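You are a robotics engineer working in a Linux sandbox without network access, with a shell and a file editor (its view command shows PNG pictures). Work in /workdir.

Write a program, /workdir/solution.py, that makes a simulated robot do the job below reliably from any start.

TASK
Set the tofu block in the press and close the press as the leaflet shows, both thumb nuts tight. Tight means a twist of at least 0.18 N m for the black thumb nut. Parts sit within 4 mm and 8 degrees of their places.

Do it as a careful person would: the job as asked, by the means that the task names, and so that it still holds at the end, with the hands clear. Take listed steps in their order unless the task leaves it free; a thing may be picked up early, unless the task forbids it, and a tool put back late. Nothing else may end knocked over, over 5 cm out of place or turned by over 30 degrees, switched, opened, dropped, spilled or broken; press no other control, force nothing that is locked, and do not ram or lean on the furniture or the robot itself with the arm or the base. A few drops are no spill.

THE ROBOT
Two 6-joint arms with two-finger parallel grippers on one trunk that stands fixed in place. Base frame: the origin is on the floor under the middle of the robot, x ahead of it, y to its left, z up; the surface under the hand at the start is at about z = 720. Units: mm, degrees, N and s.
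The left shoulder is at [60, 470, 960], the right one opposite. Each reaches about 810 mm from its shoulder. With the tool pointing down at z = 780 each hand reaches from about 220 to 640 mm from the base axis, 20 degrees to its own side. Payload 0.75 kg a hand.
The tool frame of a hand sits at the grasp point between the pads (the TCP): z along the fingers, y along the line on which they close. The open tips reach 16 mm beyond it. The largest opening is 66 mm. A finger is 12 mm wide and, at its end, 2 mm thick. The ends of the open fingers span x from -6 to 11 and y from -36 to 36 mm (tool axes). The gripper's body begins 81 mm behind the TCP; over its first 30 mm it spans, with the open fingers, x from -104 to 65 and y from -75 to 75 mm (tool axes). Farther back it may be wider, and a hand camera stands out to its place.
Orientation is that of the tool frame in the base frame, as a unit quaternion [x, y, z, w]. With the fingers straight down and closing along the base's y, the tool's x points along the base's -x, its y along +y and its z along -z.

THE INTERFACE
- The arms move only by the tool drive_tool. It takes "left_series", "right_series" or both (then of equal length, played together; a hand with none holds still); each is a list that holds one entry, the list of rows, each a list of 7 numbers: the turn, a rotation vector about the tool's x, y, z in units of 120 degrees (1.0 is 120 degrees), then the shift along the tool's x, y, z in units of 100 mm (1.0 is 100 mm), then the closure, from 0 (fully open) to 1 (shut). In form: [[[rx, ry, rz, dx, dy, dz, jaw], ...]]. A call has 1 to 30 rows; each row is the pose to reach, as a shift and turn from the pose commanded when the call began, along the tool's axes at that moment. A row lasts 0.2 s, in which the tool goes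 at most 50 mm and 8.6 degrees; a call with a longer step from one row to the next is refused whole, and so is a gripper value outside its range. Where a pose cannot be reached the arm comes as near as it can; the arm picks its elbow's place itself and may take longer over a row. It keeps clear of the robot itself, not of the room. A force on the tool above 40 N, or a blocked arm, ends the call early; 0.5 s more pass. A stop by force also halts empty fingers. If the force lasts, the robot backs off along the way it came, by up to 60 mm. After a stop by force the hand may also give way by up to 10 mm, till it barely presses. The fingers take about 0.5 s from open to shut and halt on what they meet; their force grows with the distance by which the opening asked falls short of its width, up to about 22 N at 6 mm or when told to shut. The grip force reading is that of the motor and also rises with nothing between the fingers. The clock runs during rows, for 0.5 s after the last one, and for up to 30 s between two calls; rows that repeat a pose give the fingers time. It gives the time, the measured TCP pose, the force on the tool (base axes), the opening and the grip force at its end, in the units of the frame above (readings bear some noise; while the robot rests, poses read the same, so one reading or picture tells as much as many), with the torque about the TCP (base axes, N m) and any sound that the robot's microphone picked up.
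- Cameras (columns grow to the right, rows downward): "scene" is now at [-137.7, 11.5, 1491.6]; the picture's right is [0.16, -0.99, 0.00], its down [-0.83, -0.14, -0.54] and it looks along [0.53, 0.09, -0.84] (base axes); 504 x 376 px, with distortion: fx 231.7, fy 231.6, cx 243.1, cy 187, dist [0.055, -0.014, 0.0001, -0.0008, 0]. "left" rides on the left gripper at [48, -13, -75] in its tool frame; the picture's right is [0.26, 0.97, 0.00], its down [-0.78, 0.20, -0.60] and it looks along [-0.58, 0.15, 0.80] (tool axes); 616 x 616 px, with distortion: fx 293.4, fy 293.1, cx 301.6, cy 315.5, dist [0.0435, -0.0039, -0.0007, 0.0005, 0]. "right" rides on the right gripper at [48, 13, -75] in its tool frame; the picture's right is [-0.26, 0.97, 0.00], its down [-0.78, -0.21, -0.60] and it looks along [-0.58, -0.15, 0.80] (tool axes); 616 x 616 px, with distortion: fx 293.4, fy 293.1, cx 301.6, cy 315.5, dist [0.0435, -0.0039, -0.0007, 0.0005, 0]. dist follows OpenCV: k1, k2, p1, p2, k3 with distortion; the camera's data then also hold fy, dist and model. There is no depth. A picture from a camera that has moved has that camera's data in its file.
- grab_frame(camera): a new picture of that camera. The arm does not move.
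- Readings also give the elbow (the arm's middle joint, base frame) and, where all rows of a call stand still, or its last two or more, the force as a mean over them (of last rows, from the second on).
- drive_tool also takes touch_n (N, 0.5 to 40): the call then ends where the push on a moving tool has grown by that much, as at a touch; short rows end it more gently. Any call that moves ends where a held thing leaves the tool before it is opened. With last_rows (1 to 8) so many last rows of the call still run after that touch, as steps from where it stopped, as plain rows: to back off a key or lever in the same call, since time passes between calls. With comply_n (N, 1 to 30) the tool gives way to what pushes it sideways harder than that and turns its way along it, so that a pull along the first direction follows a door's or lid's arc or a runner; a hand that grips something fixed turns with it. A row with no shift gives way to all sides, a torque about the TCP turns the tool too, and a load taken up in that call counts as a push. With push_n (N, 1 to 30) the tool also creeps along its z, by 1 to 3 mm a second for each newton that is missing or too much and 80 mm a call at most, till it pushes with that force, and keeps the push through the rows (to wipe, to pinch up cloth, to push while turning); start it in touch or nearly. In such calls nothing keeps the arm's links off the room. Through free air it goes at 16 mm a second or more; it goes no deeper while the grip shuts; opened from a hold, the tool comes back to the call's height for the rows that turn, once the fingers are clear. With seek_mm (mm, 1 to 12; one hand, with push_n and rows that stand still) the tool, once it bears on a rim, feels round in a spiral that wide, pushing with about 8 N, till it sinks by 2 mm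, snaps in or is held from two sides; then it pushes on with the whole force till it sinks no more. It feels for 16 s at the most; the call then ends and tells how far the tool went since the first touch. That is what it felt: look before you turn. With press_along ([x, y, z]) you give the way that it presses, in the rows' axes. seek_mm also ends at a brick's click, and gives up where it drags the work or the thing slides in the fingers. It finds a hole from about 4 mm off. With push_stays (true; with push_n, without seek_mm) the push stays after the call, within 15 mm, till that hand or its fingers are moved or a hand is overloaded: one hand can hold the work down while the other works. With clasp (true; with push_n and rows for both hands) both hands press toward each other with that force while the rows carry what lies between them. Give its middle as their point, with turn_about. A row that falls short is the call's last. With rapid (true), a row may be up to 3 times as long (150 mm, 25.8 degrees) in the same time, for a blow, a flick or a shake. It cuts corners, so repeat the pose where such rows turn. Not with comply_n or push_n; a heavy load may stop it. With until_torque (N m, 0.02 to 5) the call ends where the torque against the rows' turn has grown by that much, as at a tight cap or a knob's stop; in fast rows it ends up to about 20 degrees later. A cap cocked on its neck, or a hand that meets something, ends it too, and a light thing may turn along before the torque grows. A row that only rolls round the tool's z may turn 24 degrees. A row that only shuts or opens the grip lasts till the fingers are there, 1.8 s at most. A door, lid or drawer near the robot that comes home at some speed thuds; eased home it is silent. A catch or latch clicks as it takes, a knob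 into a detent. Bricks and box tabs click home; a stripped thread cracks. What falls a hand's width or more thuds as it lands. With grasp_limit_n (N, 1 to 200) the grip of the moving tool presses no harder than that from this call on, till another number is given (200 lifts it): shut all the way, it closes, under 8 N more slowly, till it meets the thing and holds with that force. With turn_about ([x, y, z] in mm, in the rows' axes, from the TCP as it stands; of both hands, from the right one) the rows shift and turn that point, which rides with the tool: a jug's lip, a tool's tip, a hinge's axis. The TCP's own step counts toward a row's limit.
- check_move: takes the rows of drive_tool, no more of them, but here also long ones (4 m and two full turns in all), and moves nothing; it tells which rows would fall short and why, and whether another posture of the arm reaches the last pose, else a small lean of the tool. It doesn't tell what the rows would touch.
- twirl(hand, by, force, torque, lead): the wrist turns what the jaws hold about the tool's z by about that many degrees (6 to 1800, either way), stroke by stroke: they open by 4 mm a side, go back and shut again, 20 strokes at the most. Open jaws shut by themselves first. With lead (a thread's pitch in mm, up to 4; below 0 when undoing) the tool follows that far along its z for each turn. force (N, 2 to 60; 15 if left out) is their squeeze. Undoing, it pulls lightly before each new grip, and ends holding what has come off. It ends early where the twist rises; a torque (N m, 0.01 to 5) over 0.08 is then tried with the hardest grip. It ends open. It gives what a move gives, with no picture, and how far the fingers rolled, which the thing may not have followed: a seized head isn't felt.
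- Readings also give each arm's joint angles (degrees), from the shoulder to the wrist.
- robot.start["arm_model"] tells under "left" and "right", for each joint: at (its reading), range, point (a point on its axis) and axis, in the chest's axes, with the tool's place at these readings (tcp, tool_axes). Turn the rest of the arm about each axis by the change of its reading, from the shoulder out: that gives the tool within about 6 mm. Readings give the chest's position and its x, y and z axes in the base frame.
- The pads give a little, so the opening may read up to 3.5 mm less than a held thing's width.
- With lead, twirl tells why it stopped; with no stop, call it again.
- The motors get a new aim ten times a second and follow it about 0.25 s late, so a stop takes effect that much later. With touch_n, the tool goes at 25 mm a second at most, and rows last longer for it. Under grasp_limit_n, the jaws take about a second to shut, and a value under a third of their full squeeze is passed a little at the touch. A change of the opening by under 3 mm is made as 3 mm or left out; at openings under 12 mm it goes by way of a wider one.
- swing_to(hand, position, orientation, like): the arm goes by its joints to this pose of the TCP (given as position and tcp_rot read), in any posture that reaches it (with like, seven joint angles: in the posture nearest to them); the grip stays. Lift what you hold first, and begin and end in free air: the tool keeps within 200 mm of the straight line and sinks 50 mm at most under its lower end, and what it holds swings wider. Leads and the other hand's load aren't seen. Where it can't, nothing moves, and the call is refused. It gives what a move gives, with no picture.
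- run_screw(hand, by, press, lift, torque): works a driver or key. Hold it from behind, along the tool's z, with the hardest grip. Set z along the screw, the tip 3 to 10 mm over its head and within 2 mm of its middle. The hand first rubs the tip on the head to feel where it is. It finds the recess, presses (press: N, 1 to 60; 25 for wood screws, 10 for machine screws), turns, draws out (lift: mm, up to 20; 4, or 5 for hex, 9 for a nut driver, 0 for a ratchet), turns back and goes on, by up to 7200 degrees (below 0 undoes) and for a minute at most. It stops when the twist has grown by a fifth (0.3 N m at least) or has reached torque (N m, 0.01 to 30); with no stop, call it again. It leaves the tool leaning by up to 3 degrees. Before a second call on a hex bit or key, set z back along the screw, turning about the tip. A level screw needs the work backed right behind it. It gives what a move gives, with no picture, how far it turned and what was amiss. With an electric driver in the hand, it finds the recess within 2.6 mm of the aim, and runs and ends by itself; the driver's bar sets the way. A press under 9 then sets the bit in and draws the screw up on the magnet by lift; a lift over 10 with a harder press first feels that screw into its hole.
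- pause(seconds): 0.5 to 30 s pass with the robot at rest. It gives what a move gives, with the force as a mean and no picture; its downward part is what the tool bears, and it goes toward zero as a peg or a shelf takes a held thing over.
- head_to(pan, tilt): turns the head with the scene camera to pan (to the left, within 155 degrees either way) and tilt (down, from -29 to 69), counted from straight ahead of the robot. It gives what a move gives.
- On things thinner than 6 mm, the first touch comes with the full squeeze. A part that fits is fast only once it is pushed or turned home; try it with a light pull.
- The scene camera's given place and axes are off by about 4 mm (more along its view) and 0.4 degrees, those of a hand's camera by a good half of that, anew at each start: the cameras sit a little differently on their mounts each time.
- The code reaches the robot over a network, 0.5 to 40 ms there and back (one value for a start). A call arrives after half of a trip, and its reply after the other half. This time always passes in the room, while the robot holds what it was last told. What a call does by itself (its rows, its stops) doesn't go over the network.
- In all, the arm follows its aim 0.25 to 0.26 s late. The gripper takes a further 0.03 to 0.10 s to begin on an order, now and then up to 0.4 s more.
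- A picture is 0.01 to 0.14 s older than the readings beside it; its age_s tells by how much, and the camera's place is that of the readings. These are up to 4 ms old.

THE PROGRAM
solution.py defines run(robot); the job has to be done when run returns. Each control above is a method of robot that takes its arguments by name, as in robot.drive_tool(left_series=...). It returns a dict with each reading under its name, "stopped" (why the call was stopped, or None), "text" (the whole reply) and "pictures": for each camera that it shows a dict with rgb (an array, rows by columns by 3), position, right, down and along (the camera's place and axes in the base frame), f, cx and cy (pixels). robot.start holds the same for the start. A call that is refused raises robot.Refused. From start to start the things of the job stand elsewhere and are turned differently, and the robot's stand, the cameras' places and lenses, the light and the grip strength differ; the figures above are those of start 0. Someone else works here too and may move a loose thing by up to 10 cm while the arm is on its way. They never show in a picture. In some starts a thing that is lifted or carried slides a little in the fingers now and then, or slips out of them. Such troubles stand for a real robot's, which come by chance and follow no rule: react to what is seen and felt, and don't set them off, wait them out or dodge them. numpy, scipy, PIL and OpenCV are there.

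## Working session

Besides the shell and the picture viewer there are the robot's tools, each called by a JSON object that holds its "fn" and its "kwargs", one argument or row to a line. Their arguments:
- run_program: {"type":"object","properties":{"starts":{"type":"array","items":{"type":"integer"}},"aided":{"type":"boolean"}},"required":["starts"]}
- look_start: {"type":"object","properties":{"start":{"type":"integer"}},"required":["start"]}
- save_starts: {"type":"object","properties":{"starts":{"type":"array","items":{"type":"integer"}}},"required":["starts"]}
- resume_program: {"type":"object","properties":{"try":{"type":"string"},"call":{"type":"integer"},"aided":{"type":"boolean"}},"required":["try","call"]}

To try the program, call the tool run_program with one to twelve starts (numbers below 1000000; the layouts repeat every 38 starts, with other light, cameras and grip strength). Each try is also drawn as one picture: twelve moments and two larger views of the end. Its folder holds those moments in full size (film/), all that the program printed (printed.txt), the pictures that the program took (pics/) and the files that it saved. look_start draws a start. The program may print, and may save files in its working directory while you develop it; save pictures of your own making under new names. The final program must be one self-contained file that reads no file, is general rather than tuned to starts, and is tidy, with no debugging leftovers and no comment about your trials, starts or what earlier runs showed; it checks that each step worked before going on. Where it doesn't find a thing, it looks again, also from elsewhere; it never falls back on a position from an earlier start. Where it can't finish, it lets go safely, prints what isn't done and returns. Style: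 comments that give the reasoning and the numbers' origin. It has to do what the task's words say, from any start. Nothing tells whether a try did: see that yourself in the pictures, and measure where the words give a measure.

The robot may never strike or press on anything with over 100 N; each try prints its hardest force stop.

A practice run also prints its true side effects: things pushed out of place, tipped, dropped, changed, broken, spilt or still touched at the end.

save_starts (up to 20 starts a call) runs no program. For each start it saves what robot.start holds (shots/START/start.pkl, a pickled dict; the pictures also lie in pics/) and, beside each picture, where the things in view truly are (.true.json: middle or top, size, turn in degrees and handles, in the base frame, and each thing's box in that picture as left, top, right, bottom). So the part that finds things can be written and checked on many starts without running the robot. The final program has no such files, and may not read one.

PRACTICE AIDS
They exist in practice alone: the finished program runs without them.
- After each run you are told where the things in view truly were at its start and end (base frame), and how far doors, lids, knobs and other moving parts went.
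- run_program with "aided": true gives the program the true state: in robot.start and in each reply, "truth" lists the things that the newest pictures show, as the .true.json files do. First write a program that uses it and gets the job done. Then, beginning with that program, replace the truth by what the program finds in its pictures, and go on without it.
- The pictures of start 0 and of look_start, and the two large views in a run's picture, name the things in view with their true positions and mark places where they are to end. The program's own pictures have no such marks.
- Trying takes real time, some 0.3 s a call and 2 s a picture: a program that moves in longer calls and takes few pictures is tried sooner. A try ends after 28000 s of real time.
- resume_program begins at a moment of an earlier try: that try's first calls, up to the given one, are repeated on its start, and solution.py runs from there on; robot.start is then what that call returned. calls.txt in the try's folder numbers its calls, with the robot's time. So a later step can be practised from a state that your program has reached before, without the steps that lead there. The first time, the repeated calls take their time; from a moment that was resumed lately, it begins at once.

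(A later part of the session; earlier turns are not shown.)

```bash
cd /workdir && cat src/f_plan.py src/g_move.py
```

```text
# ---------------------------------------------------------------- how to hold things, and where

REACH = 592                                                 # of the wrist; it leaves the elbow 25 degrees of bend
TIP = np.array([2.0, 0, 15.75])                             # the middle between the fingertips

# Per kind: the least opening that shows it held, the opening before and after, and the grip.
# Tofu keeps a dent from 7 N on, so it is squeezed by some 10 mm only. The base is pinched
# aslant, so a hard grip would tip it.
HOLD = {'base': (2, 26, (0, 6)), 'basket': (1, 22, (0, 200)), 'tofu': (43, 66, (44, 8.5, True)), 'plate': (12, 36, (0, 200)),
        'bar': (26, 50, (0, 200)), 'collar': (21, 42, (0, 200)), 'nut': (27, 52, (0, 200))}

# Height of each part's underside in the closed press: floor 7, basket's bottom 4, tofu 36,
# plate with rib 28, bar 12, collar 10. Then the height at which it first meets what guides it.
SEATS = {'basket': (7, 13), 'tofu': (11, 53), 'plate': (47, 53), 'bar': (75, POST_TOP), 'collar': (87, POST_TOP), 'nut': (97, POST_TOP)}

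RESTS = rests_shape()
Route = namedtuple('Route', 'cost arm grip end')


@cache
def grips(kind):
    """Tool poses in a thing's frame, each with its cost, the cheapest first. The fingers may lean
    about the line on which they close, since the pads stay flat, best so that the camera comes to
    look from above. Leaning across that line is a last resort."""
    leans, slants = (0, 6, -6, 12, -12, 18, -18, 24, -24, 30, -30), (0, 6, -6)
    if kind == 'base':                                      # by the middle of a long rim, leaning clear of the posts
        spots = [((x, 56 * k, 9), a, k * (1 if a else -1) * slant, abs(x) / 3 + slant)
                 for x in (0, 12, -12) for k in (1, -1) for a in (0, 180) for slant in (12, 18, 24, 30)]
        leans, slants = (0, 6, -6), (0,)
    elif kind == 'basket':                                  # by a long wall, with most of it before the camera
        spots = [((32 * k, 31.5 * j, 27), 90 - 90 * k, 0, 0) for k in (1, -1) for j in (1, -1)]
    elif kind == 'bar':
        spots = [((x, 0, z), a, 0, abs(x) / 2.5 + 2 * z + 4) for x in (0, 12, -12, 24, -24) for z in (-2, 4) for a in (0, 180)]
    elif kind in ('tofu', 'plate'):                         # the tofu's fingers come to stand in the basket's slots
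        spots = [((0, 0, 15 if kind == 'tofu' else 10), a, 0, 0) for a in (0, 180)]
    else:                                                   # a nut where it is narrowest to the touch
        spots = [((0, 0, 6 if kind == 'nut' else 3.5), a, 0, 0) for a in range(0, 360, 60 if kind == 'nut' else 15)]
        slants = (0,)
    tip = TIP * [0, 1, 1] if kind == 'nut' else TIP         # a nut has to lie on the wrist's axis
    found = [(cost + abs(lean) + 0.35 * lean + 5 * abs(more),
              pose(point, turn('z', azimuth) @ turn('x', slant + more) @ turn('y', -lean) @ DOWN) @ pose(-tip))
             for point, azimuth, slant, cost in spots for lean in leans for more in slants]
    return sorted(found, key=lambda pair: pair[0])


def alike(thing, T):
    """The poses in which a thing looks as it does at T."""
    return [T @ flat(0, 0, 0, yaw) for yaw in range(0, 360, 15 if thing.period < 180 else 180)]


class Planner(World):
    """Chooses the arm, the grip and the places for each move."""

    def seat(self, thing, post=0):
        """Where a part belongs, with the base where it is now."""
        return self.where(self.base) @ pose((post * POST_X, 0, SEATS[thing.kind][0]))

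    def loose(self):
        return [thing for thing in self.known() if thing.parent is None and thing not in (self.base, self.board)]

    def obstacles(self, but):
        return [(thing.shape, self.where(thing) if thing.post is None else self.seat(thing, thing.post))
                for thing in self.known() if thing is not but and thing is not self.board]

    def strain(self, arm, T, thing, obstacles):
        """Cost of having the open hand at T: for a stretched arm, a wrist near its stops, little room."""
        long, q = stretch(arm.side, T), backward(arm.side, T)
        if not 230 < long < REACH or abs(q[5]) > 158 or not 18 < q[4] < 120 or abs(q[3]) > 75:
            return np.inf
        hand = hand_shape(HOLD[thing.kind][1])
        board = self.where(self.board)
        room = min(gap(hand, T, *other) for other in obstacles + [(RESTS, board)])
        points = apply(inv(board) @ T, hand.cloud)
        room = min(room, np.min(205 + 0.25 * points[:, 2] - points[:, 1]))      # the leaflet leans back behind the board
        under = np.where(np.all(np.abs(points[:, :2]) < [342, 167], axis=1), BOARD_TOP - TABLE, 0)
        if room < 1 or np.any(points[:, 2] < under + 0.4):
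            return np.inf
        return 3 * max(0, 10 - room) + 15 * max(0, 2.5 - room) + max(0, long - 575) / 3 + max(0, abs(q[5]) - 100) / 10

    def route(self, thing, start, goal, upright=False, obstacles=None):
        """The best arm, grip and goal pose to take a thing from start to goal, with the cost; or None."""
        obstacles, best = self.obstacles(thing) if obstacles is None else obstacles, None
        goals = [goal] if thing is self.base else alike(thing, goal)

        def strain(arm, T, G):                              # a hand that holds the base must clear what stands on it
            riding = [(part.shape, T @ part.T) for part in self.known() if part.parent is thing]
            return self.strain(arm, T @ G, thing, obstacles + riding + [(thing.shape, T)] * (thing is self.base))

        for arm in self.arms:
            if max(np.linalg.norm(T[:2, 3] - SHOULDER[arm.side][:2]) for T in (start, goal)) > 780:
                continue
            for cost, G in grips(thing.kind):
                if best and cost >= best.cost or upright and cost > 0:
                    break
                ends = sorted((end for end in goals if stretch(arm.side, end @ G) < REACH),
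                              key=lambda end: abs(backward(arm.side, end @ G)[5]))
                cost += strain(arm, start, G) if ends else np.inf
                for end in ends[:12:1 + len(ends) // 8]:
                    if cost >= (best.cost if best else np.inf):
                        break
                    total = cost + strain(arm, end, G)
                    if total < (best.cost if best else np.inf):
                        best = Route(total, arm, G, end)
        return best

    def stopover(self, thing, goal, reserved=()):
        """A route to another, free place from which the goal (if any) can be reached in one go.
        The reserved shapes are kept clear, too."""
        board, start = self.where(self.board), self.where(thing)
        if not self.route(thing, start, start):
            return None
        narrow = thing.shape.high[1]
        radius = np.linalg.norm(thing.shape.high[:2]) if thing.period > 60 else narrow
        margin = min(radius, narrow + 20) + 6
        places = apply(board, level(grid(span(340 - margin, 12), span(165 - margin, 12)), 9))
        taken = self.obstacles(thing) + list(reserved) + [(RESTS, board)]
        room = np.min([np.linalg.norm(np.maximum(np.abs(apply(inv(T), places) - (s.low + s.high) / 2) - (s.high - s.low) / 2, 0)[:, :2], axis=1)
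                       for s, T in taken], axis=0)

        def beyond(points, arm):
            return np.maximum(np.linalg.norm(points[..., :2] - SHOULDER[arm.side][:2], axis=-1) - 565, 0)

        far = np.linalg.norm(places - start[:3, 3], axis=1)
        cost = np.min([beyond(places, arm) + beyond(start[:3, 3], arm) for arm in self.arms], axis=0)
        if goal is not None:
            cost += 2 * np.min([beyond(places, arm) + beyond(goal[:3, 3], arm) for arm in self.arms], axis=0)
        cost += 2 * np.maximum(radius + 35 - room, 0) + 0.03 * far + np.where((room > narrow + 8) & (far > 30), 0, np.inf)
        if goal is not None and thing.period < 180 and self.bar.post is not None and thing.parent is None:
            places = np.r_[places, apply(self.seat(self.bar), [(x, 0, 12) for x in (0, 22, -22)])]
            cost = np.r_[cost, [30, 31, 31]]                # both arms reach the middle of the fitted bar
        best = None
        for tried in range(30):
            k = cost.argmin()
            if cost[k] == np.inf or best and tried > 4:
                break
            cost[np.linalg.norm(places - places[k], axis=1) < 20] = np.inf
            for yaw in (0,) if thing.period < 180 else range(0, 180, 30):
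                T = flat(*places[k], yaw_of(start) + yaw)
                if thing.period > 60 and min(gap(thing.shape, T, *other) for other in taken) < 10:
                    continue
                there = self.route(thing, start, T)
                onward = there and (goal is None or self.route(thing, there.end, goal, thing.kind == 'nut', taken[:-1]))
                if onward:
                    there = there._replace(cost=there.cost + (0 if goal is None else onward.cost))
                    best = there if not best or there.cost < best.cost else best
        return best

    def workable(self, T, reach):
        """With the base at T, can upright hands set the tofu and turn both nuts, and can the bar get there?"""
        def within(arm, point):
            return stretch(arm.side, downward(apply(T, point), 0)) < reach

        def far(arm, U):
            return np.linalg.norm(U[:2, 3] - SHOULDER[arm.side][:2])

        return (all(any(within(arm, (x, 0, POST_TOP + 25)) for arm in self.arms) for x in (POST_X, -POST_X))
                and (self.tofu.post is not None or any(within(arm, (0, 0, 45)) and far(arm, self.where(self.tofu)) < 690 for arm in self.arms))
                and (self.bar.post is not None or any(max(far(arm, T), far(arm, self.where(self.bar))) < reach + 90 for arm in self.arms)))

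    def work_place(self):
        """The nearest workable place for the base, as a route, with the loose things that are in the way of it
        and the shapes that the base and the hand take on that way."""
        board, start = self.where(self.board), self.where(self.base)
        fixed = [(RESTS, board)] + [(self.bar.shape, self.where(self.bar))] * (self.bar.parent is None)
        loose = [thing for thing in self.loose() if thing is not self.bar]
        yaw = yaw_of(start) + wrap(yaw_of(board) - yaw_of(start), 180)
        goals = [flat(*place, yaw) for place in apply(board, level(grid(span(235, 8), span(104, 8)), 9))]
        goals = sorted((T for T in goals if self.workable(T, REACH - 9)), key=lambda T: np.linalg.norm(T[:3, 3] - start[:3, 3]))
        best = None
        for goal in goals[:60]:
            way = [flat(*(start[:3, 3] + f * (goal[:3, 3] - start[:3, 3])), yaw_of(start) + f * (yaw - yaw_of(start))) for f in (0.33, 0.67, 1)]
            if min(gap(self.base.shape, T, *other) for T in way for other in fixed) < 10:
                continue
            route = self.route(self.base, start, goal, obstacles=fixed[1:])
            if route:
                swept = [(self.base.shape, T) for T in way] + [(hand_shape(26), T @ route.grip) for T in [start] + way]
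                blocking = [thing for thing in loose if min(gap(thing.shape, self.where(thing), *s) for s in swept) < 9]
                cost = route.cost / 2 + np.linalg.norm(goal[:3, 3] - start[:3, 3]) + 60 * (len(blocking) + (self.tofu in blocking))
                if not best or cost < best[0]:
                    best = (cost, route, blocking, swept)
        return best and best[1:]


# ---------------------------------------------------------------- moving hands and things

SAFE = 900.0                                                # height of the TCP at which a load clears the posts

# How far a load may shift and turn about the fingertips (tool axes): as the fingers shut on it,
# from one picture to the next, and when it slides. The flat pads leave it free in their plane only.
SEIZED, CARRIED, SLID = [1.5, 2, 1.5, 1.5, 3, 4], [0.5, 0.1, 0.5, 0.15, 1, 0.15], [5, 0.5, 5, 1, 10, 1]


def raised(T, height):
    return pose((0, 0, height)) @ T


def parked(side):
    """Beside the board, out of the head camera's and the other hand's way."""
    return downward((300, 430 if side == 'left' else -430, 1000), 0)


class Hands(Planner):
    """Moves that go by what the cameras have shown."""

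    def load(self, arm):
        return next((thing for thing in self.known() if thing.parent is arm), None)

    def slide(self, load, doubt):
        about = inv(load.T) @ pose(TIP)
        rate = slopes(lambda v: to_six(about @ from_six(v) @ inv(about)), np.zeros(6)) * doubt
        self.P[load.slot, load.slot] += rate @ rate.T

    def jostle(self):
        """A touch may have shifted the press, and its parts within their play."""
        self.loosen(self.base, [0.5, 0.5, 0, 0, 0, 0.2])
        for thing in self.known():
            if thing.parent is self.base:
                self.loosen(thing, [0.4, 0.4, 0.3, 0.3, 0.3, 0.3])

    def look(self, arm):
        data, load = self.robot.grab_frame(camera=arm.side)['pictures'][arm.side], self.load(arm)
        self.tofu.shape = tofu_shape(min(56, arm.opening + 1) if load is self.tofu else 56)     # it squashes
        if load:
            self.slide(load, CARRIED)
        picture = self.observe(arm, data)
        if load and not load.seen:
            self.slide(load, SLID)
            self.stage(picture, arm, load)
            load.seen = self.measure(picture, arm, load, load.shape)
        self.review(picture, arm)

    def joints(self, arm, T, roll=0.0):
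        """The readings at which the tool truly is at T."""
        true = backward(arm.side, within_reach(arm.side, T, 599), roll)
        return true - self.joint_error(arm, true - self.joint_error(arm, true))

    def go(self, arm, *poses, step=35.0):
        """Straight from pose to pose."""
        path = [arm.q]
        for T in poses:
            path += arm.line(path[-1], self.joints(arm, T), step)
        arm.follow(path[1:])

    def clear(self, arm, start, goal):
        """Does a hand with its load pass all things on the way between two poses? It strays by up to 7 mm."""
        load = self.load(arm)
        path = arm.line(self.joints(arm, start), self.joints(arm, goal), 15)
        return all(gap(shape, forward(arm.side, q + self.joint_error(arm, q)) @ T, *other) > 14 for q in path
                   for shape, T in ((load.shape, load.T), (hand_shape(round(arm.opening)), np.eye(4)))
                   for other in self.obstacles(load) + [(RESTS, self.where(self.board))])

    def travel(self, arm, T):
        """Up, over all things and down to T; the other hand makes way first. A load is carried
        no higher than it must be, so that it would not fall far."""
        other = self.arms[arm is self.left]
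        if np.linalg.norm(self.tool(other)[:3, 3] - parked(other.side)[:3, 3]) > 60:
            self.park(other)
        now = self.tool(arm)
        if np.linalg.norm(now[:2, 3] - T[:2, 3]) < 15 and np.linalg.norm(rotvec(inv(now) @ T)) < 12:
            return self.go(arm, T)
        for height in [*np.arange(min(now[2, 3], T[2, 3]), SAFE, 20)] * bool(self.load(arm)) + [SAFE]:
            over = [raised(U, max(0, height - U[2, 3])) for U in (now, T)]
            if height == SAFE or self.clear(arm, *over):
                return self.go(arm, *over, T, step=25 if self.load(arm) else 40)

    def park(self, arm):
        now = self.tool(arm)
        self.go(arm, raised(now, max(0, SAFE + 30 - now[2, 3])), parked(arm.side), step=42)

    def sink(self, arm, goal, way=(0, 0, -1), step=3.5):
        """Come in slowly along a line through the goal: such a move ends within about 0.5 mm of the
        line, which no small correction would. Returns the fingertips' miss: beside the line, and short."""
        def miss():
            off = apply(goal, TIP) - apply(self.tool(arm), TIP)
            return np.linalg.norm(np.cross(off, way)), off @ way

        self.go(arm, pose(-np.array(way) * max(miss()[1] - 2, 7)) @ goal, goal, step=step)
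        if miss()[1] > 2 and arm.push < 3.5:                # short, though nothing holds it up
            self.go(arm, pose(np.array(way) * miss()[1] / 2) @ goal, step=step)
        print('   sink', np.round(miss(), 2), arm.push)
        return miss()

    def pick(self, arm, thing, G):
        """Take a thing with the grip G."""
        least, opening, grip = HOLD[thing.kind]
        planned = self.where(thing) @ G
        depth = min(thing.shape.high[2], 19 if thing is self.base else 99) - apply(G, TIP)[2]
        for move, height in ((self.travel, depth + 70), (partial(self.go, step=12), depth + 10)):
            move(arm, self.where(thing) @ G @ pose((0, 0, -height)))
            self.look(arm)
            change = to_six(inv(planned) @ self.where(thing) @ G) if thing.seen else None
            if change is None or np.linalg.norm(change[:3]) > 12 or np.linalg.norm(change[3:]) > 8:
                raise Setback('the %s is not as it was' % thing.kind)
            if abs(arm.opening - opening) > 3:
                arm.grip(opening)
        goal = self.where(thing) @ G
        for _ in range(2):
            beside, short = self.sink(arm, goal, goal[:3, 2], 5)
            if beside < 2 and short < 3.5:
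                break
        if short > 4.5:
            raise Setback('the fingers do not get round the %s' % thing.kind)
        thing.came_from = thing.bound_for = self.where(thing)
        arm.lost = False
        self.put(thing, thing.came_from, [0.1] * 6, arm)
        self.slide(thing, SEIZED)
        arm.grip(*grip)
        print('   gripped', arm.opening, arm.squeeze)
        if not least < arm.opening < least + 10 or arm.squeeze < 3:
            raise Setback('the fingers have missed the %s' % thing.kind)

    def above(self, thing, goal):
        """How far the highest corner of a thing's underside is over its goal."""
        corners = level(rectangle(*thing.shape.high[:2] * (1 if thing.period > 60 else 0.5)), 0)
        return apply(inv(goal) @ self.where(thing), corners)[:, 2].max()

    def watch(self, arm, thing, support):
        """Look at the load and at what it is to be set on."""
        for _ in range(2):
            self.look(arm)
            if thing.seen and (support is self.board or support.seen):
                return
        missed = support if thing.seen else thing
        missed.sure = False
        raise Setback('the %s is not where it was' % missed.kind)

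    def hover(self, arm, thing, support, spot, height):
        """Bring the load to a height plumb over a spot, which is a pose in the support's frame."""
        for _ in range(2):
            self.go(arm, raised(self.where(support) @ spot, height) @ inv(thing.T), step=8)
            self.watch(arm, thing, support)
            if np.linalg.norm(self.offset(thing, support, spot)[:2]) < 3:
                break

    def offset(self, thing, support, spot):
        return (inv(self.where(support) @ spot) @ self.where(thing))[:3, 3]

    def lower(self, arm, thing, support, spot, height):
        self.sink(arm, raised(self.where(support) @ spot, height) @ inv(thing.T))
        self.jostle()
        self.watch(arm, thing, support)
        return self.above(thing, self.where(support) @ spot)

    def bring(self, arm, thing, support, spot, height):
        """Lift the load and carry it to a height over a spot."""
        thing.bound_for = self.where(support) @ spot
        self.go(arm, raised(self.tool(arm), 30), step=8)
        self.look(arm)
        self.travel(arm, raised(self.where(support) @ spot, height) @ inv(thing.T))
        self.watch(arm, thing, support)

    def place(self, arm, thing, support, spot, entry=0):
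        """Set the load on a spot; entry is the height over it at which it has to find its way in.
        The arm is soft, so it presses with a few newtons only where the load catches on an edge."""
        self.bring(arm, thing, support, spot, entry + 30)
        for _ in range(5):
            self.hover(arm, thing, support, spot, entry + 9)
            if entry > 10 and self.lower(arm, thing, support, spot, entry - 9) > entry - 2.5:
                continue
            if self.lower(arm, thing, support, spot, -1.5) < (3.5 if 0 < entry < 10 else 5):
                return self.release(arm, thing, thing.bound_for[2, 3])
        raise Setback('the %s does not go home' % thing.kind)

    def over_base(self, thing):
        return thing is not self.base and np.all(np.abs(self.offset(thing, self.base, np.eye(4))[:2]) < self.base.shape.high[:2])

    def release(self, arm, thing, height):
        """Let go of the load, which comes to lie about that high, then back off and look at it."""
        T = self.where(thing)
        if not self.over_base(thing):
            self.put(thing, *min(self.resting(thing, T[:3, 3], yaw_of(T)), key=lambda rest: abs(rest[0][2, 3] - height)))
        else:
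            self.put(thing, flat(*T[:2, 3], height, yaw_of(T)), [1.2, 1.2, 0.6, 0.5, 0.5, 1.2], self.base)
        thing.sure = False
        arm.grip(max(HOLD[thing.kind][1], min(arm.opening + 10, 66)))
        self.go(arm, self.tool(arm) @ pose((0, 0, -60)), step=15)
        arm.grip(66)
        self.look(arm)

    def put_back(self, arm, thing):
        """Get rid of a load after a setback: where it came from, unless it is no longer held."""
        if arm.lost or arm.opening < HOLD[thing.kind][0] or arm.squeeze < 2:
            below = [T[2, 3] for T in (thing.came_from, thing.bound_for) if np.linalg.norm((T - self.where(thing))[:2, 3]) < 8]
            return self.release(arm, thing, min(below, default=BOARD_TOP + FLOOR * self.over_base(thing)))
        if thing is not self.base and np.linalg.norm(self.where(thing)[:3, 3] - thing.came_from[:3, 3]) > 3:
            self.travel(arm, raised(thing.came_from, 40) @ inv(thing.T))
            self.sink(arm, thing.came_from @ inv(thing.T), step=5)
        self.release(arm, thing, thing.came_from[2, 3])

    def peer(self, point, yaw=0):
        """Look at a point on the board from near by, with the nearer hand turned that far from its arm."""
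        arm = min(self.arms, key=lambda arm: np.linalg.norm(point[:2] - SHOULDER[arm.side][:2]))
        outward = unit(point[:2] - SHOULDER[arm.side][:2])
        yaw += np.degrees(np.arctan2(outward[1], outward[0]))
        for lean in range(0, 46, 5):
            T = downward((*point[:2], BOARD_TOP), yaw, lean * outward) @ pose((0, 0, -185))
            T = raised(T, max(0, SAFE - T[2, 3]))
            if stretch(arm.side, T) < REACH:
                break
        self.travel(arm, T)
        self.look(arm)
```

```bash
cd /workdir && cat src/h_job.py; cat devlog.py
```

```text
# ---------------------------------------------------------------- the job

# Places (x, y, z) and headings from which the left hand surveys its half; the right one mirrors them.
SURVEY = ((400, 330, 1000, -90), (400, 130, 1000, -90), (380, 80, 960, -20), (470, 230, 970, 0), (330, 300, 980, 0))

PITCH = 1.25                                                # of the posts' thread (M8)
SNUG, TIGHT = 0.13, 0.3                                     # N m as read; tight is 0.18, the wrist's friction (0.04) and a margin
STIFFNESS = 0.01                                            # N m by which the twist grows at most with each degree
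ROLL = 158                                                  # how far the wrist is rolled either way; its stop is at 174
STEPS, REPEATS = 90, 5                                      # the job takes about 25 steps; how often one setback may recur


class Job(Hands):
    """Does what is due, one step at a time. Each step starts from what the cameras last showed,
    so after a setback the same loop finds the way on."""

    surveyed = False

    def survey(self):
        for arm in self.arms:
            arm.swing(backward(arm.side, parked(arm.side)))
        self.robot.head_to(pan=0, tilt=55)
        self.overview(self.robot.grab_frame(camera='scene')['pictures']['scene'])
        for arm, side in zip(self.arms, (1, -1)):
            calibrated = False
            for x, y, z, yaw in SURVEY:
                self.travel(arm, downward((x, side * y, z), side * yaw))
                calibrated = calibrated or self.calibrate(arm, self.robot.grab_frame(camera=arm.side)['pictures'][arm.side])
                if calibrated:
                    self.look(arm)
            if not calibrated:
                raise Setback('the %s camera does not show its fingers' % arm.side)
        self.surveyed = True

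    def search(self, thing):
        """Look where it was, then with the head, then all over the table, till a hand camera has it."""
        def places():
            for yaw in (0, 70, -70):
                if thing.T is None:
                    for arm in self.arms:
                        self.park(arm)
                    self.overview(self.robot.grab_frame(camera='scene')['pictures']['scene'])
                if thing.T is not None:
                    yield self.where(thing)[:3, 3], yaw
            middle = 450 if self.board.T is None else self.where(self.board)[0, 3]
            for n, y in enumerate((-390, -240, -80, 80, 240, 390)):
                for x in (-90, 90)[::(-1) ** n]:
                    yield np.array([middle + x, y]), 0

        for place, yaw in places():
            self.peer(place, yaw)
            if thing.sure:
                return
        raise Setback('the %s is nowhere to be seen' % thing.kind)

    def set_aside(self, things, goal=None, reserved=()):
        """Take one of some things to a free place. If they are hemmed in, a neighbour goes first."""
        def room(thing):
            return gap(thing.shape, self.where(thing), things[0].shape, self.where(things[0]))

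        others = [thing for thing in self.loose() if thing not in things and thing is not self.bar and room(thing) < 30]
        for thing in things + sorted(others, key=room):
            route = self.stopover(thing, goal if thing in things else None, reserved)
            if route:
                print('== aside', thing.kind, route.arm.side, round(route.cost), route.end[:3, 3].round())
                support = self.base if route.end[2, 3] > BOARD_TOP + 50 else self.board
                spot = inv(self.where(support)) @ route.end
                self.pick(route.arm, thing, route.grip)
                return self.place(route.arm, thing, support, spot)
        raise Setback('no hand gets at the %s' % things[0].kind)

    def pull_up_base(self):
        """Slide the base to where both arms can work on it, once that way is clear."""
        plan = self.work_place()
        if not plan:
            raise Setback('the base cannot be brought within reach')
        route, blocking, swept = plan
        if blocking:
            return self.set_aside(blocking, reserved=swept)
        print('== base', route.arm.side, round(route.cost), route.end[:3, 3].round())
        self.pick(route.arm, self.base, route.grip)
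        self.go(route.arm, raised(route.end, -1.5) @ inv(self.base.T), step=6)
        self.release(route.arm, self.base, BOARD_TOP)

    def seated(self, thing, post):
        """Is a part in its place? A nut is as soon as it is on the tip of its post."""
        off = inv(self.seat(thing, post)) @ self.where(thing)
        return (np.linalg.norm(off[:2, 3]) < 3.3 and abs(off[2, 3]) < (9.5 if thing.kind == 'nut' else 3) and tilt_of(off) < 6
                and (thing.period < 180 or abs(wrap(yaw_of(off), 180)) < 6))

    def install(self, parts):
        """Put the next of some like parts into the press, or find that it is there."""
        posts = [0] if len(parts) == 1 else [k for k in (1, -1) if all(part.post != k for part in parts)]
        parts = [part for part in parts if part.post is None]
        for part in parts:
            for post in posts:
                if self.seated(part, post):
                    print('== seated', part.kind, to_six(inv(self.seat(part, post)) @ self.where(part)).round(1))
                    part.post = post
                    return self.put(part, self.where(part), [0.3] * 6, self.base)
        pairs = list(zip(sorted(parts, key=lambda part: self.where(part)[1, 3]),
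                         sorted(posts, key=lambda post: self.seat(parts[0], post)[1, 3])))
        for part, post in pairs:
            route = self.route(part, self.where(part), self.seat(part, post), part.kind == 'nut')
            if route:
                print('== install', part.kind, route.arm.side, round(route.cost), to_six(route.grip).round())
                spot = inv(self.where(self.base)) @ route.end
                self.pick(route.arm, part, route.grip)
                if part.kind == 'nut':
                    return self.start_nut(route.arm, part, spot, post)
                return self.place(route.arm, part, self.base, spot, SEATS[part.kind][1] - SEATS[part.kind][0])
        self.set_aside([part], self.seat(part, post))

    # -- the nuts

    def start_nut(self, arm, nut, spot, post):
        """The tip of the post goes 2.5 mm into a nut before the thread begins; half a turn then holds it.
        A nut that rests on the tip's edge is hardly higher, but lies beside the axis."""
        self.bring(arm, nut, self.base, spot, 40)
        for _ in range(7):
            self.hover(arm, nut, self.base, spot, 18)
            if self.lower(arm, nut, self.base, spot, 5) < 8.6 and np.linalg.norm(self.offset(nut, self.base, spot)[:2]) < 1:
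                on_axis = flat(*spot[:2, 3], 104.5, yaw_of(inv(self.where(self.base)) @ self.where(nut)))
                self.put(nut, self.where(self.base) @ on_axis, [0.15, 0.15, 0.5, 0.3, 0.3, 2], self.base)
                nut.post = post
                self.turn_nut(arm, nut, ROLL - arm.q[5])
                self.let_go(arm, nut)
                return self.go(arm, raised(self.tool(arm), 60), step=15)
        raise Setback('the nut does not go on its post')

    def turn_nut(self, arm, nut, degrees, **options):
        """Roll the wrist clockwise. That drags the base a little."""
        nut.T = nut.T @ flat(0, 0, -PITCH * degrees / 360, -degrees)
        self.loosen(nut, np.array([0, 0, 0.8, 0.2, 0.2, 15]) * np.sqrt(degrees / 300))
        self.loosen(self.base, np.array([3.5, 3.5, 0, 0, 0, 3]) * np.sqrt(degrees / 300))
        arm.roll(degrees, **options)

    def tighten(self, arm, nut, wanted):
        """A stroke in steps that shrink as the twist grows. The twist counts as it is after a rest,
        since it fades while the nut creeps on. The stroke ends early where the pads begin to ride
        over the lobes, and after 60 degrees under load, since the base might be turning along."""
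        degrees, loaded, opening = 4, 0, arm.opening
        while arm.q[5] + degrees < ROLL and loaded < 60:
            slowly = degrees < 24
            self.turn_nut(arm, nut, degrees, **({'step': 6, 'rest': 4} if slowly else {}))
            print('   twist', round(degrees), round(arm.twist, 2), round(arm.aim[5] - arm.q[5], 2), arm.push, arm.opening)
            nut.twist, riding = arm.twist * slowly, arm.opening > opening + 0.9
            if riding and nut.twist > 0.8 * TIGHT:          # a weak grip can give no more, and that is enough
                nut.twist = max(nut.twist, TIGHT)
            if nut.twist >= wanted or (riding and slowly):
                break
            loaded += degrees * (arm.twist > 0.17)
            degrees = 24 if arm.twist < 0.08 else np.clip((wanted + 0.04 - arm.twist) / STIFFNESS, 4, 20)

    def let_go(self, arm, nut):
        """Stop pressing, open, and roll back till the camera faces the press."""
        arm.follow([arm.q])
        arm.grip(HOLD['nut'][1])
        arm.roll(-arm.q[5])
        self.check_nut(arm, nut)

    def check_nut(self, arm, nut):
        self.jostle()
        for _ in range(2):
            self.look(arm)
            if nut.seen:
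                print('   nut', to_six(nut.T).round(1), to_six(self.where(self.base))[[0, 1, 5]].round(1))
                return
        nut.sure = self.base.sure = False
        raise Setback('the nut is not where it was')

    def screw(self, nut, height=0, twist=np.inf):
        """Run a nut down to a height, or else till it holds a twist, in strokes of the wrist."""
        def over(roll):
            T = downward(apply(self.where(nut), (0, 0, 6 + TIP[2])), 0)
            return T @ flat(0, 0, 0, roll - self.joints(arm, T)[5])

        arm = min(self.arms, key=lambda arm: np.linalg.norm(self.where(nut)[:2, 3] - SHOULDER[arm.side][:2]))
        print('== screw', nut.post, height, twist, arm.side)
        self.travel(arm, raised(over(0), 45))
        arm.grip(HOLD['nut'][1])
        self.check_nut(arm, nut)
        for _ in range(12):
            if nut.T[2, 3] < height + 0.3 or nut.twist >= twist:
                return self.go(arm, raised(self.tool(arm), 60), step=15)
            # Roll back to where the pads meet two dales, and get onto the nut's axis.
            first = 30 - ROLL if nut.twist < 0.1 else -30
            first += wrap(yaw_of(inv(self.tool(arm)) @ self.where(nut)) + arm.q[5] - first, 60)
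            arm.roll(first - arm.q[5])
            for _ in range(3):
                off = apply(inv(self.tool(arm)) @ self.where(nut), (0, 0, 6)) - TIP * [0, 0, 1]
                if np.linalg.norm(off[:2]) < 1.1 and abs(off[2]) < 3:
                    break
                self.sink(arm, over(first))
            arm.grip(0)
            print('   off', off.round(1), arm.opening)
            if abs(arm.opening - 30.5) > 2.2:
                raise Setback('the fingers have missed the nut')
            self.go(arm, raised(self.tool(arm), -4), step=4)        # pressing keeps the base from turning along
            if height:
                self.turn_nut(arm, nut, min(ROLL - arm.q[5], (nut.T[2, 3] - height) / PITCH * 360), until_torque=0.25)
            else:
                self.tighten(arm, nut, twist)
            self.let_go(arm, nut)
        raise Setback('a nut does not get tight')

    # -- the order of things

    def undone(self):
        parts = [self.basket, self.tofu, self.plate, self.bar, *self.collars, *self.nuts]
        return ['the %s is not in its place' % part.kind for part in parts if part.post is None or not part.sure] \
            + ['a nut is not tight' for nut in self.nuts if nut.twist < TIGHT]

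    def step(self):
        """Do the next thing. Returns False when none is left."""
        if not self.surveyed:
            return self.survey()
        for thing in self.things:
            if not thing.sure:
                print('== search', thing.kind)
                return self.search(thing)
        groups = [group for group in ([self.basket], [self.tofu], [self.plate], [self.bar], self.collars, self.nuts)
                  if any(part.post is None for part in group)]
        if not self.workable(self.where(self.base), REACH - 2 if groups else REACH + 20):
            return self.pull_up_base()
        if groups:
            return self.install(groups[0])
        # One nut alone only tips the bar, and each loads the other. So both are run down to
        # a millimetre or so over their seats, one is made snug, then both are tightened in turn.
        low, high = sorted(self.nuts, key=lambda nut: nut.T[2, 3])
        loose, snug = sorted((high, low), key=lambda nut: nut.twist)
        if snug.twist < SNUG:
            for nut in (low, high):
                if nut.T[2, 3] > 99.2 and not snug.twist:
                    return self.screw(nut, height=98.5)
            return self.screw(min(self.nuts, key=self.handy), twist=SNUG)
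        return loose.twist < TIGHT and self.screw(loose, twist=TIGHT)

    def handy(self, nut):
        return min(np.linalg.norm(self.tool(arm)[:3, 3] - self.where(nut)[:3, 3]) for arm in self.arms)

    def free_hands(self):
        for arm in self.arms:
            if self.load(arm):
                self.put_back(arm, self.load(arm))
            if arm.opening < 62:
                arm.grip(min(arm.opening + 22, 66))
            if self.tool(arm)[2, 3] < SAFE:
                self.go(arm, self.tool(arm) @ pose((0, 0, -60)), step=15)
            arm.grip(66)
        self.jostle()


def run(robot):
    job, setbacks, troubled = Job(robot), Counter(), False
    for _ in range(STEPS):
        try:
            if troubled:
                job.free_hands()
            troubled = False
            if max(setbacks.values(), default=0) >= REPEATS or job.step() is False:
                break
        except (Setback, robot.Refused) as setback:
            print('== SETBACK', setback)
            setbacks[str(setback)] += 1
            troubled = True
    for arm in job.arms:
        with suppress(Setback, robot.Refused):
            job.park(arm)
    print('; '.join(job.undone()) or 'The press is closed and both nuts are tight.')

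# ---- dev logging
import pickle, time, os
np.set_printoptions(precision=2, suppress=True, linewidth=200)
NAMES = {'tofu press base': 'base', 'press basket': 'basket', 'tofu block': 'tofu', 'pressing plate': 'plate', 'cross bar': 'bar', 'white collar': 'collar', 'black thumb nut': 'nut','grey prep board':'board'}
class Spy:
    def __init__(s, robot):
        s.r=robot; s.start=robot.start; s.Refused=robot.Refused; s.n=0; s.last=None; s.t=0; s.real={}; s.trace=open('trace.txt','w')
    def __getattr__(s,name):
        f=getattr(s.r,name)
        def call(**kw):
            s.n+=1; t0=time.time(); rep=f(**kw); s.last=rep; s.t=rep.get('time_s',s.t); s.real[name]=s.real.get(name,0)+time.time()-t0
            side='left' if 'left_series' in kw or kw.get('hand')=='left' else 'right'
            if name=='drive_tool': s.trace.write('%d %.1f real %.1f %s rows %d %s F %s M %s open %s grip %s pics %d\n'%(s.n,s.t,time.time()-t0,side,len(kw[side+'_series'][0]),rep[side+'_position'],rep[side+'_force'],rep[side+'_moment'],rep[side+'_opening'],rep[side+'_grip_force'],len(rep.get('pictures') or {}))); s.trace.flush()
            if 'measured one' in rep['text'] and not rep.get('stopped'): print('   [%d] RESET'%s.n,rep['text'][:300])
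            if rep.get('stopped'): print('   [%d] %s STOPPED: %s'%(s.n,name,rep['stopped']))
            if 'sound' in rep['text'].lower() or 'hear' in rep['text'].lower(): print('   [%d] sound'%s.n,[l for l in rep['text'].split('\n') if 'sound' in l.lower() or 'hear' in l.lower()])
            return rep
        return call
LOG=[]; CK={}
_observe=World.observe
def observe(self,arm,data):
    state=dict(x=self.x.copy(),P=self.P.copy(),looked=[a.looked_from for a in self.arms],things=[(t.T,None if t.parent is None else t.parent.side if isinstance(t.parent,Arm) else self.things.index(t.parent),t.sure) for t in self.things],q=[a.q for a in self.arms],seat=[a.seat for a in self.arms])
    pic=_observe(self,arm,data)
    truth=self.robot.last.get('truth')
    C=inv(self.camera(arm))
    LOG.append(dict(side=arm.side,pic=data,truth=truth,q=arm.q.copy(),opening=arm.opening,state=state,call=self.robot.n,
        poses=[(t.kind,C@self.where(t)) for t in self.known()],tool=C@self.tool(arm)))
    s='  pic%d [%d] %s z%.0f '%(len(LOG)-1,self.robot.n,arm.side[0],self.tool(arm)[2,3])+' '.join('%s%.2f%s'%(t.kind[:4],t.last[0],'' if t.seen else '!') for t in self.known() if getattr(t,'last',None))
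    held=[t for t in self.known() if t.parent is arm]
    if held:
        t=held[0]; E=inv(self.where(self.base))@self.where(t); s+=' | held %s rel %s'%(to_six(inv(getattr(self,'G',np.eye(4))@np.eye(4))@inv(t.T)).round(1),np.r_[E[:3,3],wrap(yaw_of(E),180),tilt_of(E)].round(1))
        if truth:
            tp=[(NAMES[u['name']],flat(*u['centre'][:2],u['foot_top_z'][0],u['yaw'])) for u in truth if u['name'] in NAMES]
            B=[P for k,P in tp if k=='base']; H=[P for k,P in tp if k==t.kind]
            if B: self.trueB=B[0]
            if H and hasattr(self,'trueB'):
                B=self.trueB
                if abs(wrap(yaw_of(B)-yaw_of(self.where(self.base))))>90: B=B@flat(0,0,0,180)
                F=min((inv(B)@P for P in H),key=lambda F:np.linalg.norm(F[:3,3]-E[:3,3])); s+=' true %s'%np.r_[F[:3,3],wrap(yaw_of(F),180)].round(1)
    print(s)
    return pic
World.observe=observe
TR=[]
_follow=Arm.follow
def follow(self,path):
    q0=self.q.copy(); _follow(self,path)
    TR.append(dict(n=self.robot.n,side=self.side,q0=q0,path=np.array(path),q=self.q.copy(),aim=self.aim.copy(),F=self.robot.last[self.side+'_force'],opening=self.opening,grip=self.squeeze))
Arm.follow=follow
import builtins
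OUT=open('out.txt','w')
def print(*a): builtins.print(*a,file=OUT,flush=True)
_run=run
def run(robot):
    t0=time.time(); spy=Spy(robot)
    try: _run(spy)
    finally:
        for l in LOG: l['pic']=dict(l['pic'],rgb=cv2.imencode('.png',l['pic']['rgb'])[1])
        pickle.dump(LOG,open('log.pkl','wb')); pickle.dump(TR,open('tr.pkl','wb')); builtins.print('calls',spy.n,'pics',len(LOG),'sim %.0f real %.0f cpu %.0f'%(spy.t,time.time()-t0,time.process_time()),{k:round(v) for k,v in spy.real.items()})

def checkpoint(w,name,quiet=False):
    st=dict(x=w.x,P=w.P,n=w.robot.n,arms=[{k:v for k,v in a.__dict__.items() if k not in('robot','reply')} for a in w.arms],
        things=[({k:v for k,v in t.__dict__.items() if k not in('shape','parent')},None if t.parent is None else (w.arms+w.things).index(t.parent)) for t in w.things],
        extra={k:v for k,v in w.__dict__.items() if k not in('x','P','robot','arms','things','left','right','base','board','bar','plate','tofu','basket','nuts','collars') and isinstance(v,(int,float,np.ndarray,str,tuple))})
    CK[w.robot.n]=pickle.dumps(st); pickle.dump(CK,open('ck.pkl','wb')); print('-- call',w.robot.n,'t',w.robot.t)
def restore(cls,robot,path,n=None):
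    class F: start=pickle.load(open('/workdir/shots/0/start.pkl','rb'))
    w=cls(F); st=pickle.load(open(path,'rb')); st=pickle.loads(st[n]) if n is not None else st; w.robot=robot; robot.n=st['n']; w.x,w.P=st['x'],st['P']; w.__dict__.update(st['extra'])
    for a,d in zip(w.arms,st['arms']): a.__dict__.update(d); a.robot=robot
    for t,(d,p) in zip(w.things,st['things']): t.__dict__.update(d); t.parent=None if p is None else (w.arms+w.things)[p]
    return w

_step=Job.step
def step(self):
    checkpoint(self,str(self.robot.n),quiet=True); return _step(self)
Job.step=step
```

```bash
cd /workdir && cat ck.py show.py sm.sh t23.py t24.py ed.py; ls runs | tail -20; cp -r src src_bak3
```

```text
from dev import *
def load(run,n):
    class F: start=pickle.load(open('/workdir/shots/0/start.pkl','rb'))
    CK=pickle.load(open(glob.glob(f'runs/{run}*/ck.pkl')[0],'rb')); n=max(k for k in CK if k<=n); st=pickle.loads(CK[n]); w=Job(F)
    w.x,w.P=st['x'],st['P']; w.__dict__.update(st['extra'])
    for a,d in zip(w.arms,st['arms']): a.__dict__.update(d)
    for t,(d,p) in zip(w.things,st['things']): t.__dict__.update(d); t.parent=None if p is None else (w.arms+w.things)[p]
    return w
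def state(w):
    for t in w.things: print(t.kind,None if t.T is None else to_six(w.where(t)).round(1),'board',None if t.T is None else apply(inv(w.where(w.board)),w.where(t)[:3,3]).round(),t.sure,t.post)
def at_pic(run,i,log=None):
    log=log or pickle.load(open(glob.glob(f'runs/{run}*/log.pkl')[0],'rb')); l=log[i]; w=load(run,l['call']); s=l['state']
    w.x,w.P=s['x'].copy(),s['P'].copy()
    for a,q,lf in zip(w.arms,s['q'],s['looked']): a.q,a.looked_from=q,lf
    for t,(T,p,sure) in zip(w.things,s['things']): t.T,t.sure,t.parent=T,sure,None if p is None else getattr(w,p) if isinstance(p,str) else w.things[p]
    arm=getattr(w,l['side']); arm.opening=l['opening']
    return w,arm,dict(l['pic'],rgb=cv2.imdecode(l['pic']['rgb'],1)),l
"""show.py RUN cols scale idx [overlay=1] [crop]"""
from dev import *
log=pickle.load(open(glob.glob('runs/'+sys.argv[1]+'*/log.pkl')[0],'rb'))
shapes={k:v[0]() for k,v in KINDS.items()}
ims=[]; sc=float(sys.argv[3]); ov=int(sys.argv[5]) if len(sys.argv)>5 else 1
for i in eval(sys.argv[4]):
    l=log[i]; d=dict(l['pic'],rgb=cv2.imdecode(l['pic']['rgb'],1)); pic=Picture(d)
    im=cv2.resize(np.clip(pic.image[:, :, ::-1],0,255).astype(np.uint8), None, fx=sc, fy=sc, interpolation=cv2.INTER_CUBIC if sc>1 else cv2.INTER_AREA)
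    items=[(shapes[k],T) for k,T in l['poses'] if k!='board']+[(fingers_shape(l['opening']),l['tool'])]
    for k,(sh,T) in enumerate((items+[(shapes[k],T) for k,T in l['poses'] if k=='board'])*ov):
        pic.blocks=items[:k]+items[k+1:]
        own,uv,nr,pol=pic.samples(sh,T,5/sc**.5)
        for p,q in zip((uv+.5)*sc-.5,pol): cv2.circle(im,tuple(np.round(p*16).astype(int)),10,(0,0,255) if q else (255,0,0),-1,cv2.LINE_AA,4)
    im=cv2.rotate(im,cv2.ROTATE_180)
    if len(sys.argv)>6: x0,y0,x1,y1=[int(sc*int(a)) for a in sys.argv[6].split(',')]; im=im[y0:y1,x0:x1].copy()
    cv2.putText(im,str(i),(5,25),0,0.9,(0,255,255),2); ims.append(im)
mont(ims,'v/a.png',int(sys.argv[2]),1)
#!/bin/bash
# sm.sh RUN : step summary
for f in runs/$1*/out.txt; do echo "#### $f"; awk '/^-- call/{c=$3;t=$5;next} /^==|STOPPED|sound/{printf "%s@%s ",c,t; print} !/^ |^==|^--/{print}' $f | sed 's/  */ /g; s/the commanded pose is now the measured one//' | cut -c1-150 | awk '{k=$0; sub(/^[0-9]*@[0-9.]* /,"",k); if(k==p){n++}else{if(n)print "   (x" n " more)"; n=0; print}; p=k}' ; done
"""t23.py RUN from to: estimated vs true poses relative to base (camera-frame poses from the log)"""
from dev import *
NAMES = {'tofu press base': 'base', 'press basket': 'basket', 'tofu block': 'tofu', 'pressing plate': 'plate', 'cross bar': 'bar', 'white collar': 'collar', 'black thumb nut': 'nut','grey prep board':'board'}
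log=pickle.load(open(glob.glob('runs/'+sys.argv[1]+'*/log.pkl')[0],'rb'))
for i in range(int(sys.argv[2]),int(sys.argv[3])):
    l=log[i]; B=[T for k,T in l['poses'] if k=='base'][0]
    s='%d %s '%(i,l['side'][0])
    for k,T in l['poses']:
        E=inv(B)@T
        if k not in('base','board') and np.abs(E[:2,3]).max()<100: s+=' %s%s'%(k[:4],E[:3,3].round(1))
    s+=' || '
    for u in l['truth'] or []:
        if u['name'] in NAMES and NAMES[u['name']] in sys.argv[4].split(','): s+=' %s%s %s'%(NAMES[u['name']][:4],u['centre'],u['yaw'])
    print(s)
"""true turn of each nut since it was set on its post"""
from dev import *
for run in sys.argv[1:]:
    d=glob.glob('runs/'+run+'*')[0]
    log=pickle.load(open(d+'/log.pkl','rb')); print('###',run)
    last={}; yb=None
    for i,l in enumerate(log):
        tr=l['truth'] or []
        for u in tr:
            if u['name']=='press basket': yb=u['yaw']; cb=u['centre']
        for u in tr:
            if u['name']=='black thumb nut' and u['centre'][2]>834 and u['centre'][2]<848 and abs(np.hypot(u['centre'][0]-cb[0],u['centre'][1]-cb[1])-76)<4:
                k=u['centre'][1]>cb[1]; y=u['yaw']-yb
                if k not in last: last[k]=[y,0,[(i,0,u['foot_top_z'])]]; continue
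                dy=(last[k][0]-y+20)%360-20
                if abs(dy)>4:
                    last[k][0]=y; last[k][1]+=dy; last[k][2].append((i,round(last[k][1]),u['foot_top_z']))
    for k in last: print(k,' '.join('%d:%d(%g)'%(i,a,z[0]-729) for i,a,z in last[k][2]))
def sub(f,*pairs):
    f='src/'+f if not f.endswith('devlog.py') else f
    s=open(f).read()
    for a,b in zip(pairs[::2],pairs[1::2]):
        assert s.count(a)==1,(f,a,s.count(a)); s=s.replace(a,b)
    open(f,'w').write(s)
def between(f,a,b,new):
    f='src/'+f
    s=open(f).read(); assert s.count(a)==1,(a,s.count(a)); i=s.index(a); j=s.index(b,i) if b else len(s); open(f,'w').write(s[:i]+new+s[j:])
019_start15
020_start15
021_start15
022_start15
023_start15
024_start0
025_start15
026_start11
026_start13
026_start26
026_start3
027_start0
028_start0
028_start11
028_start13
028_start15
028_start26
028_start3
028_start5
028_start7
```

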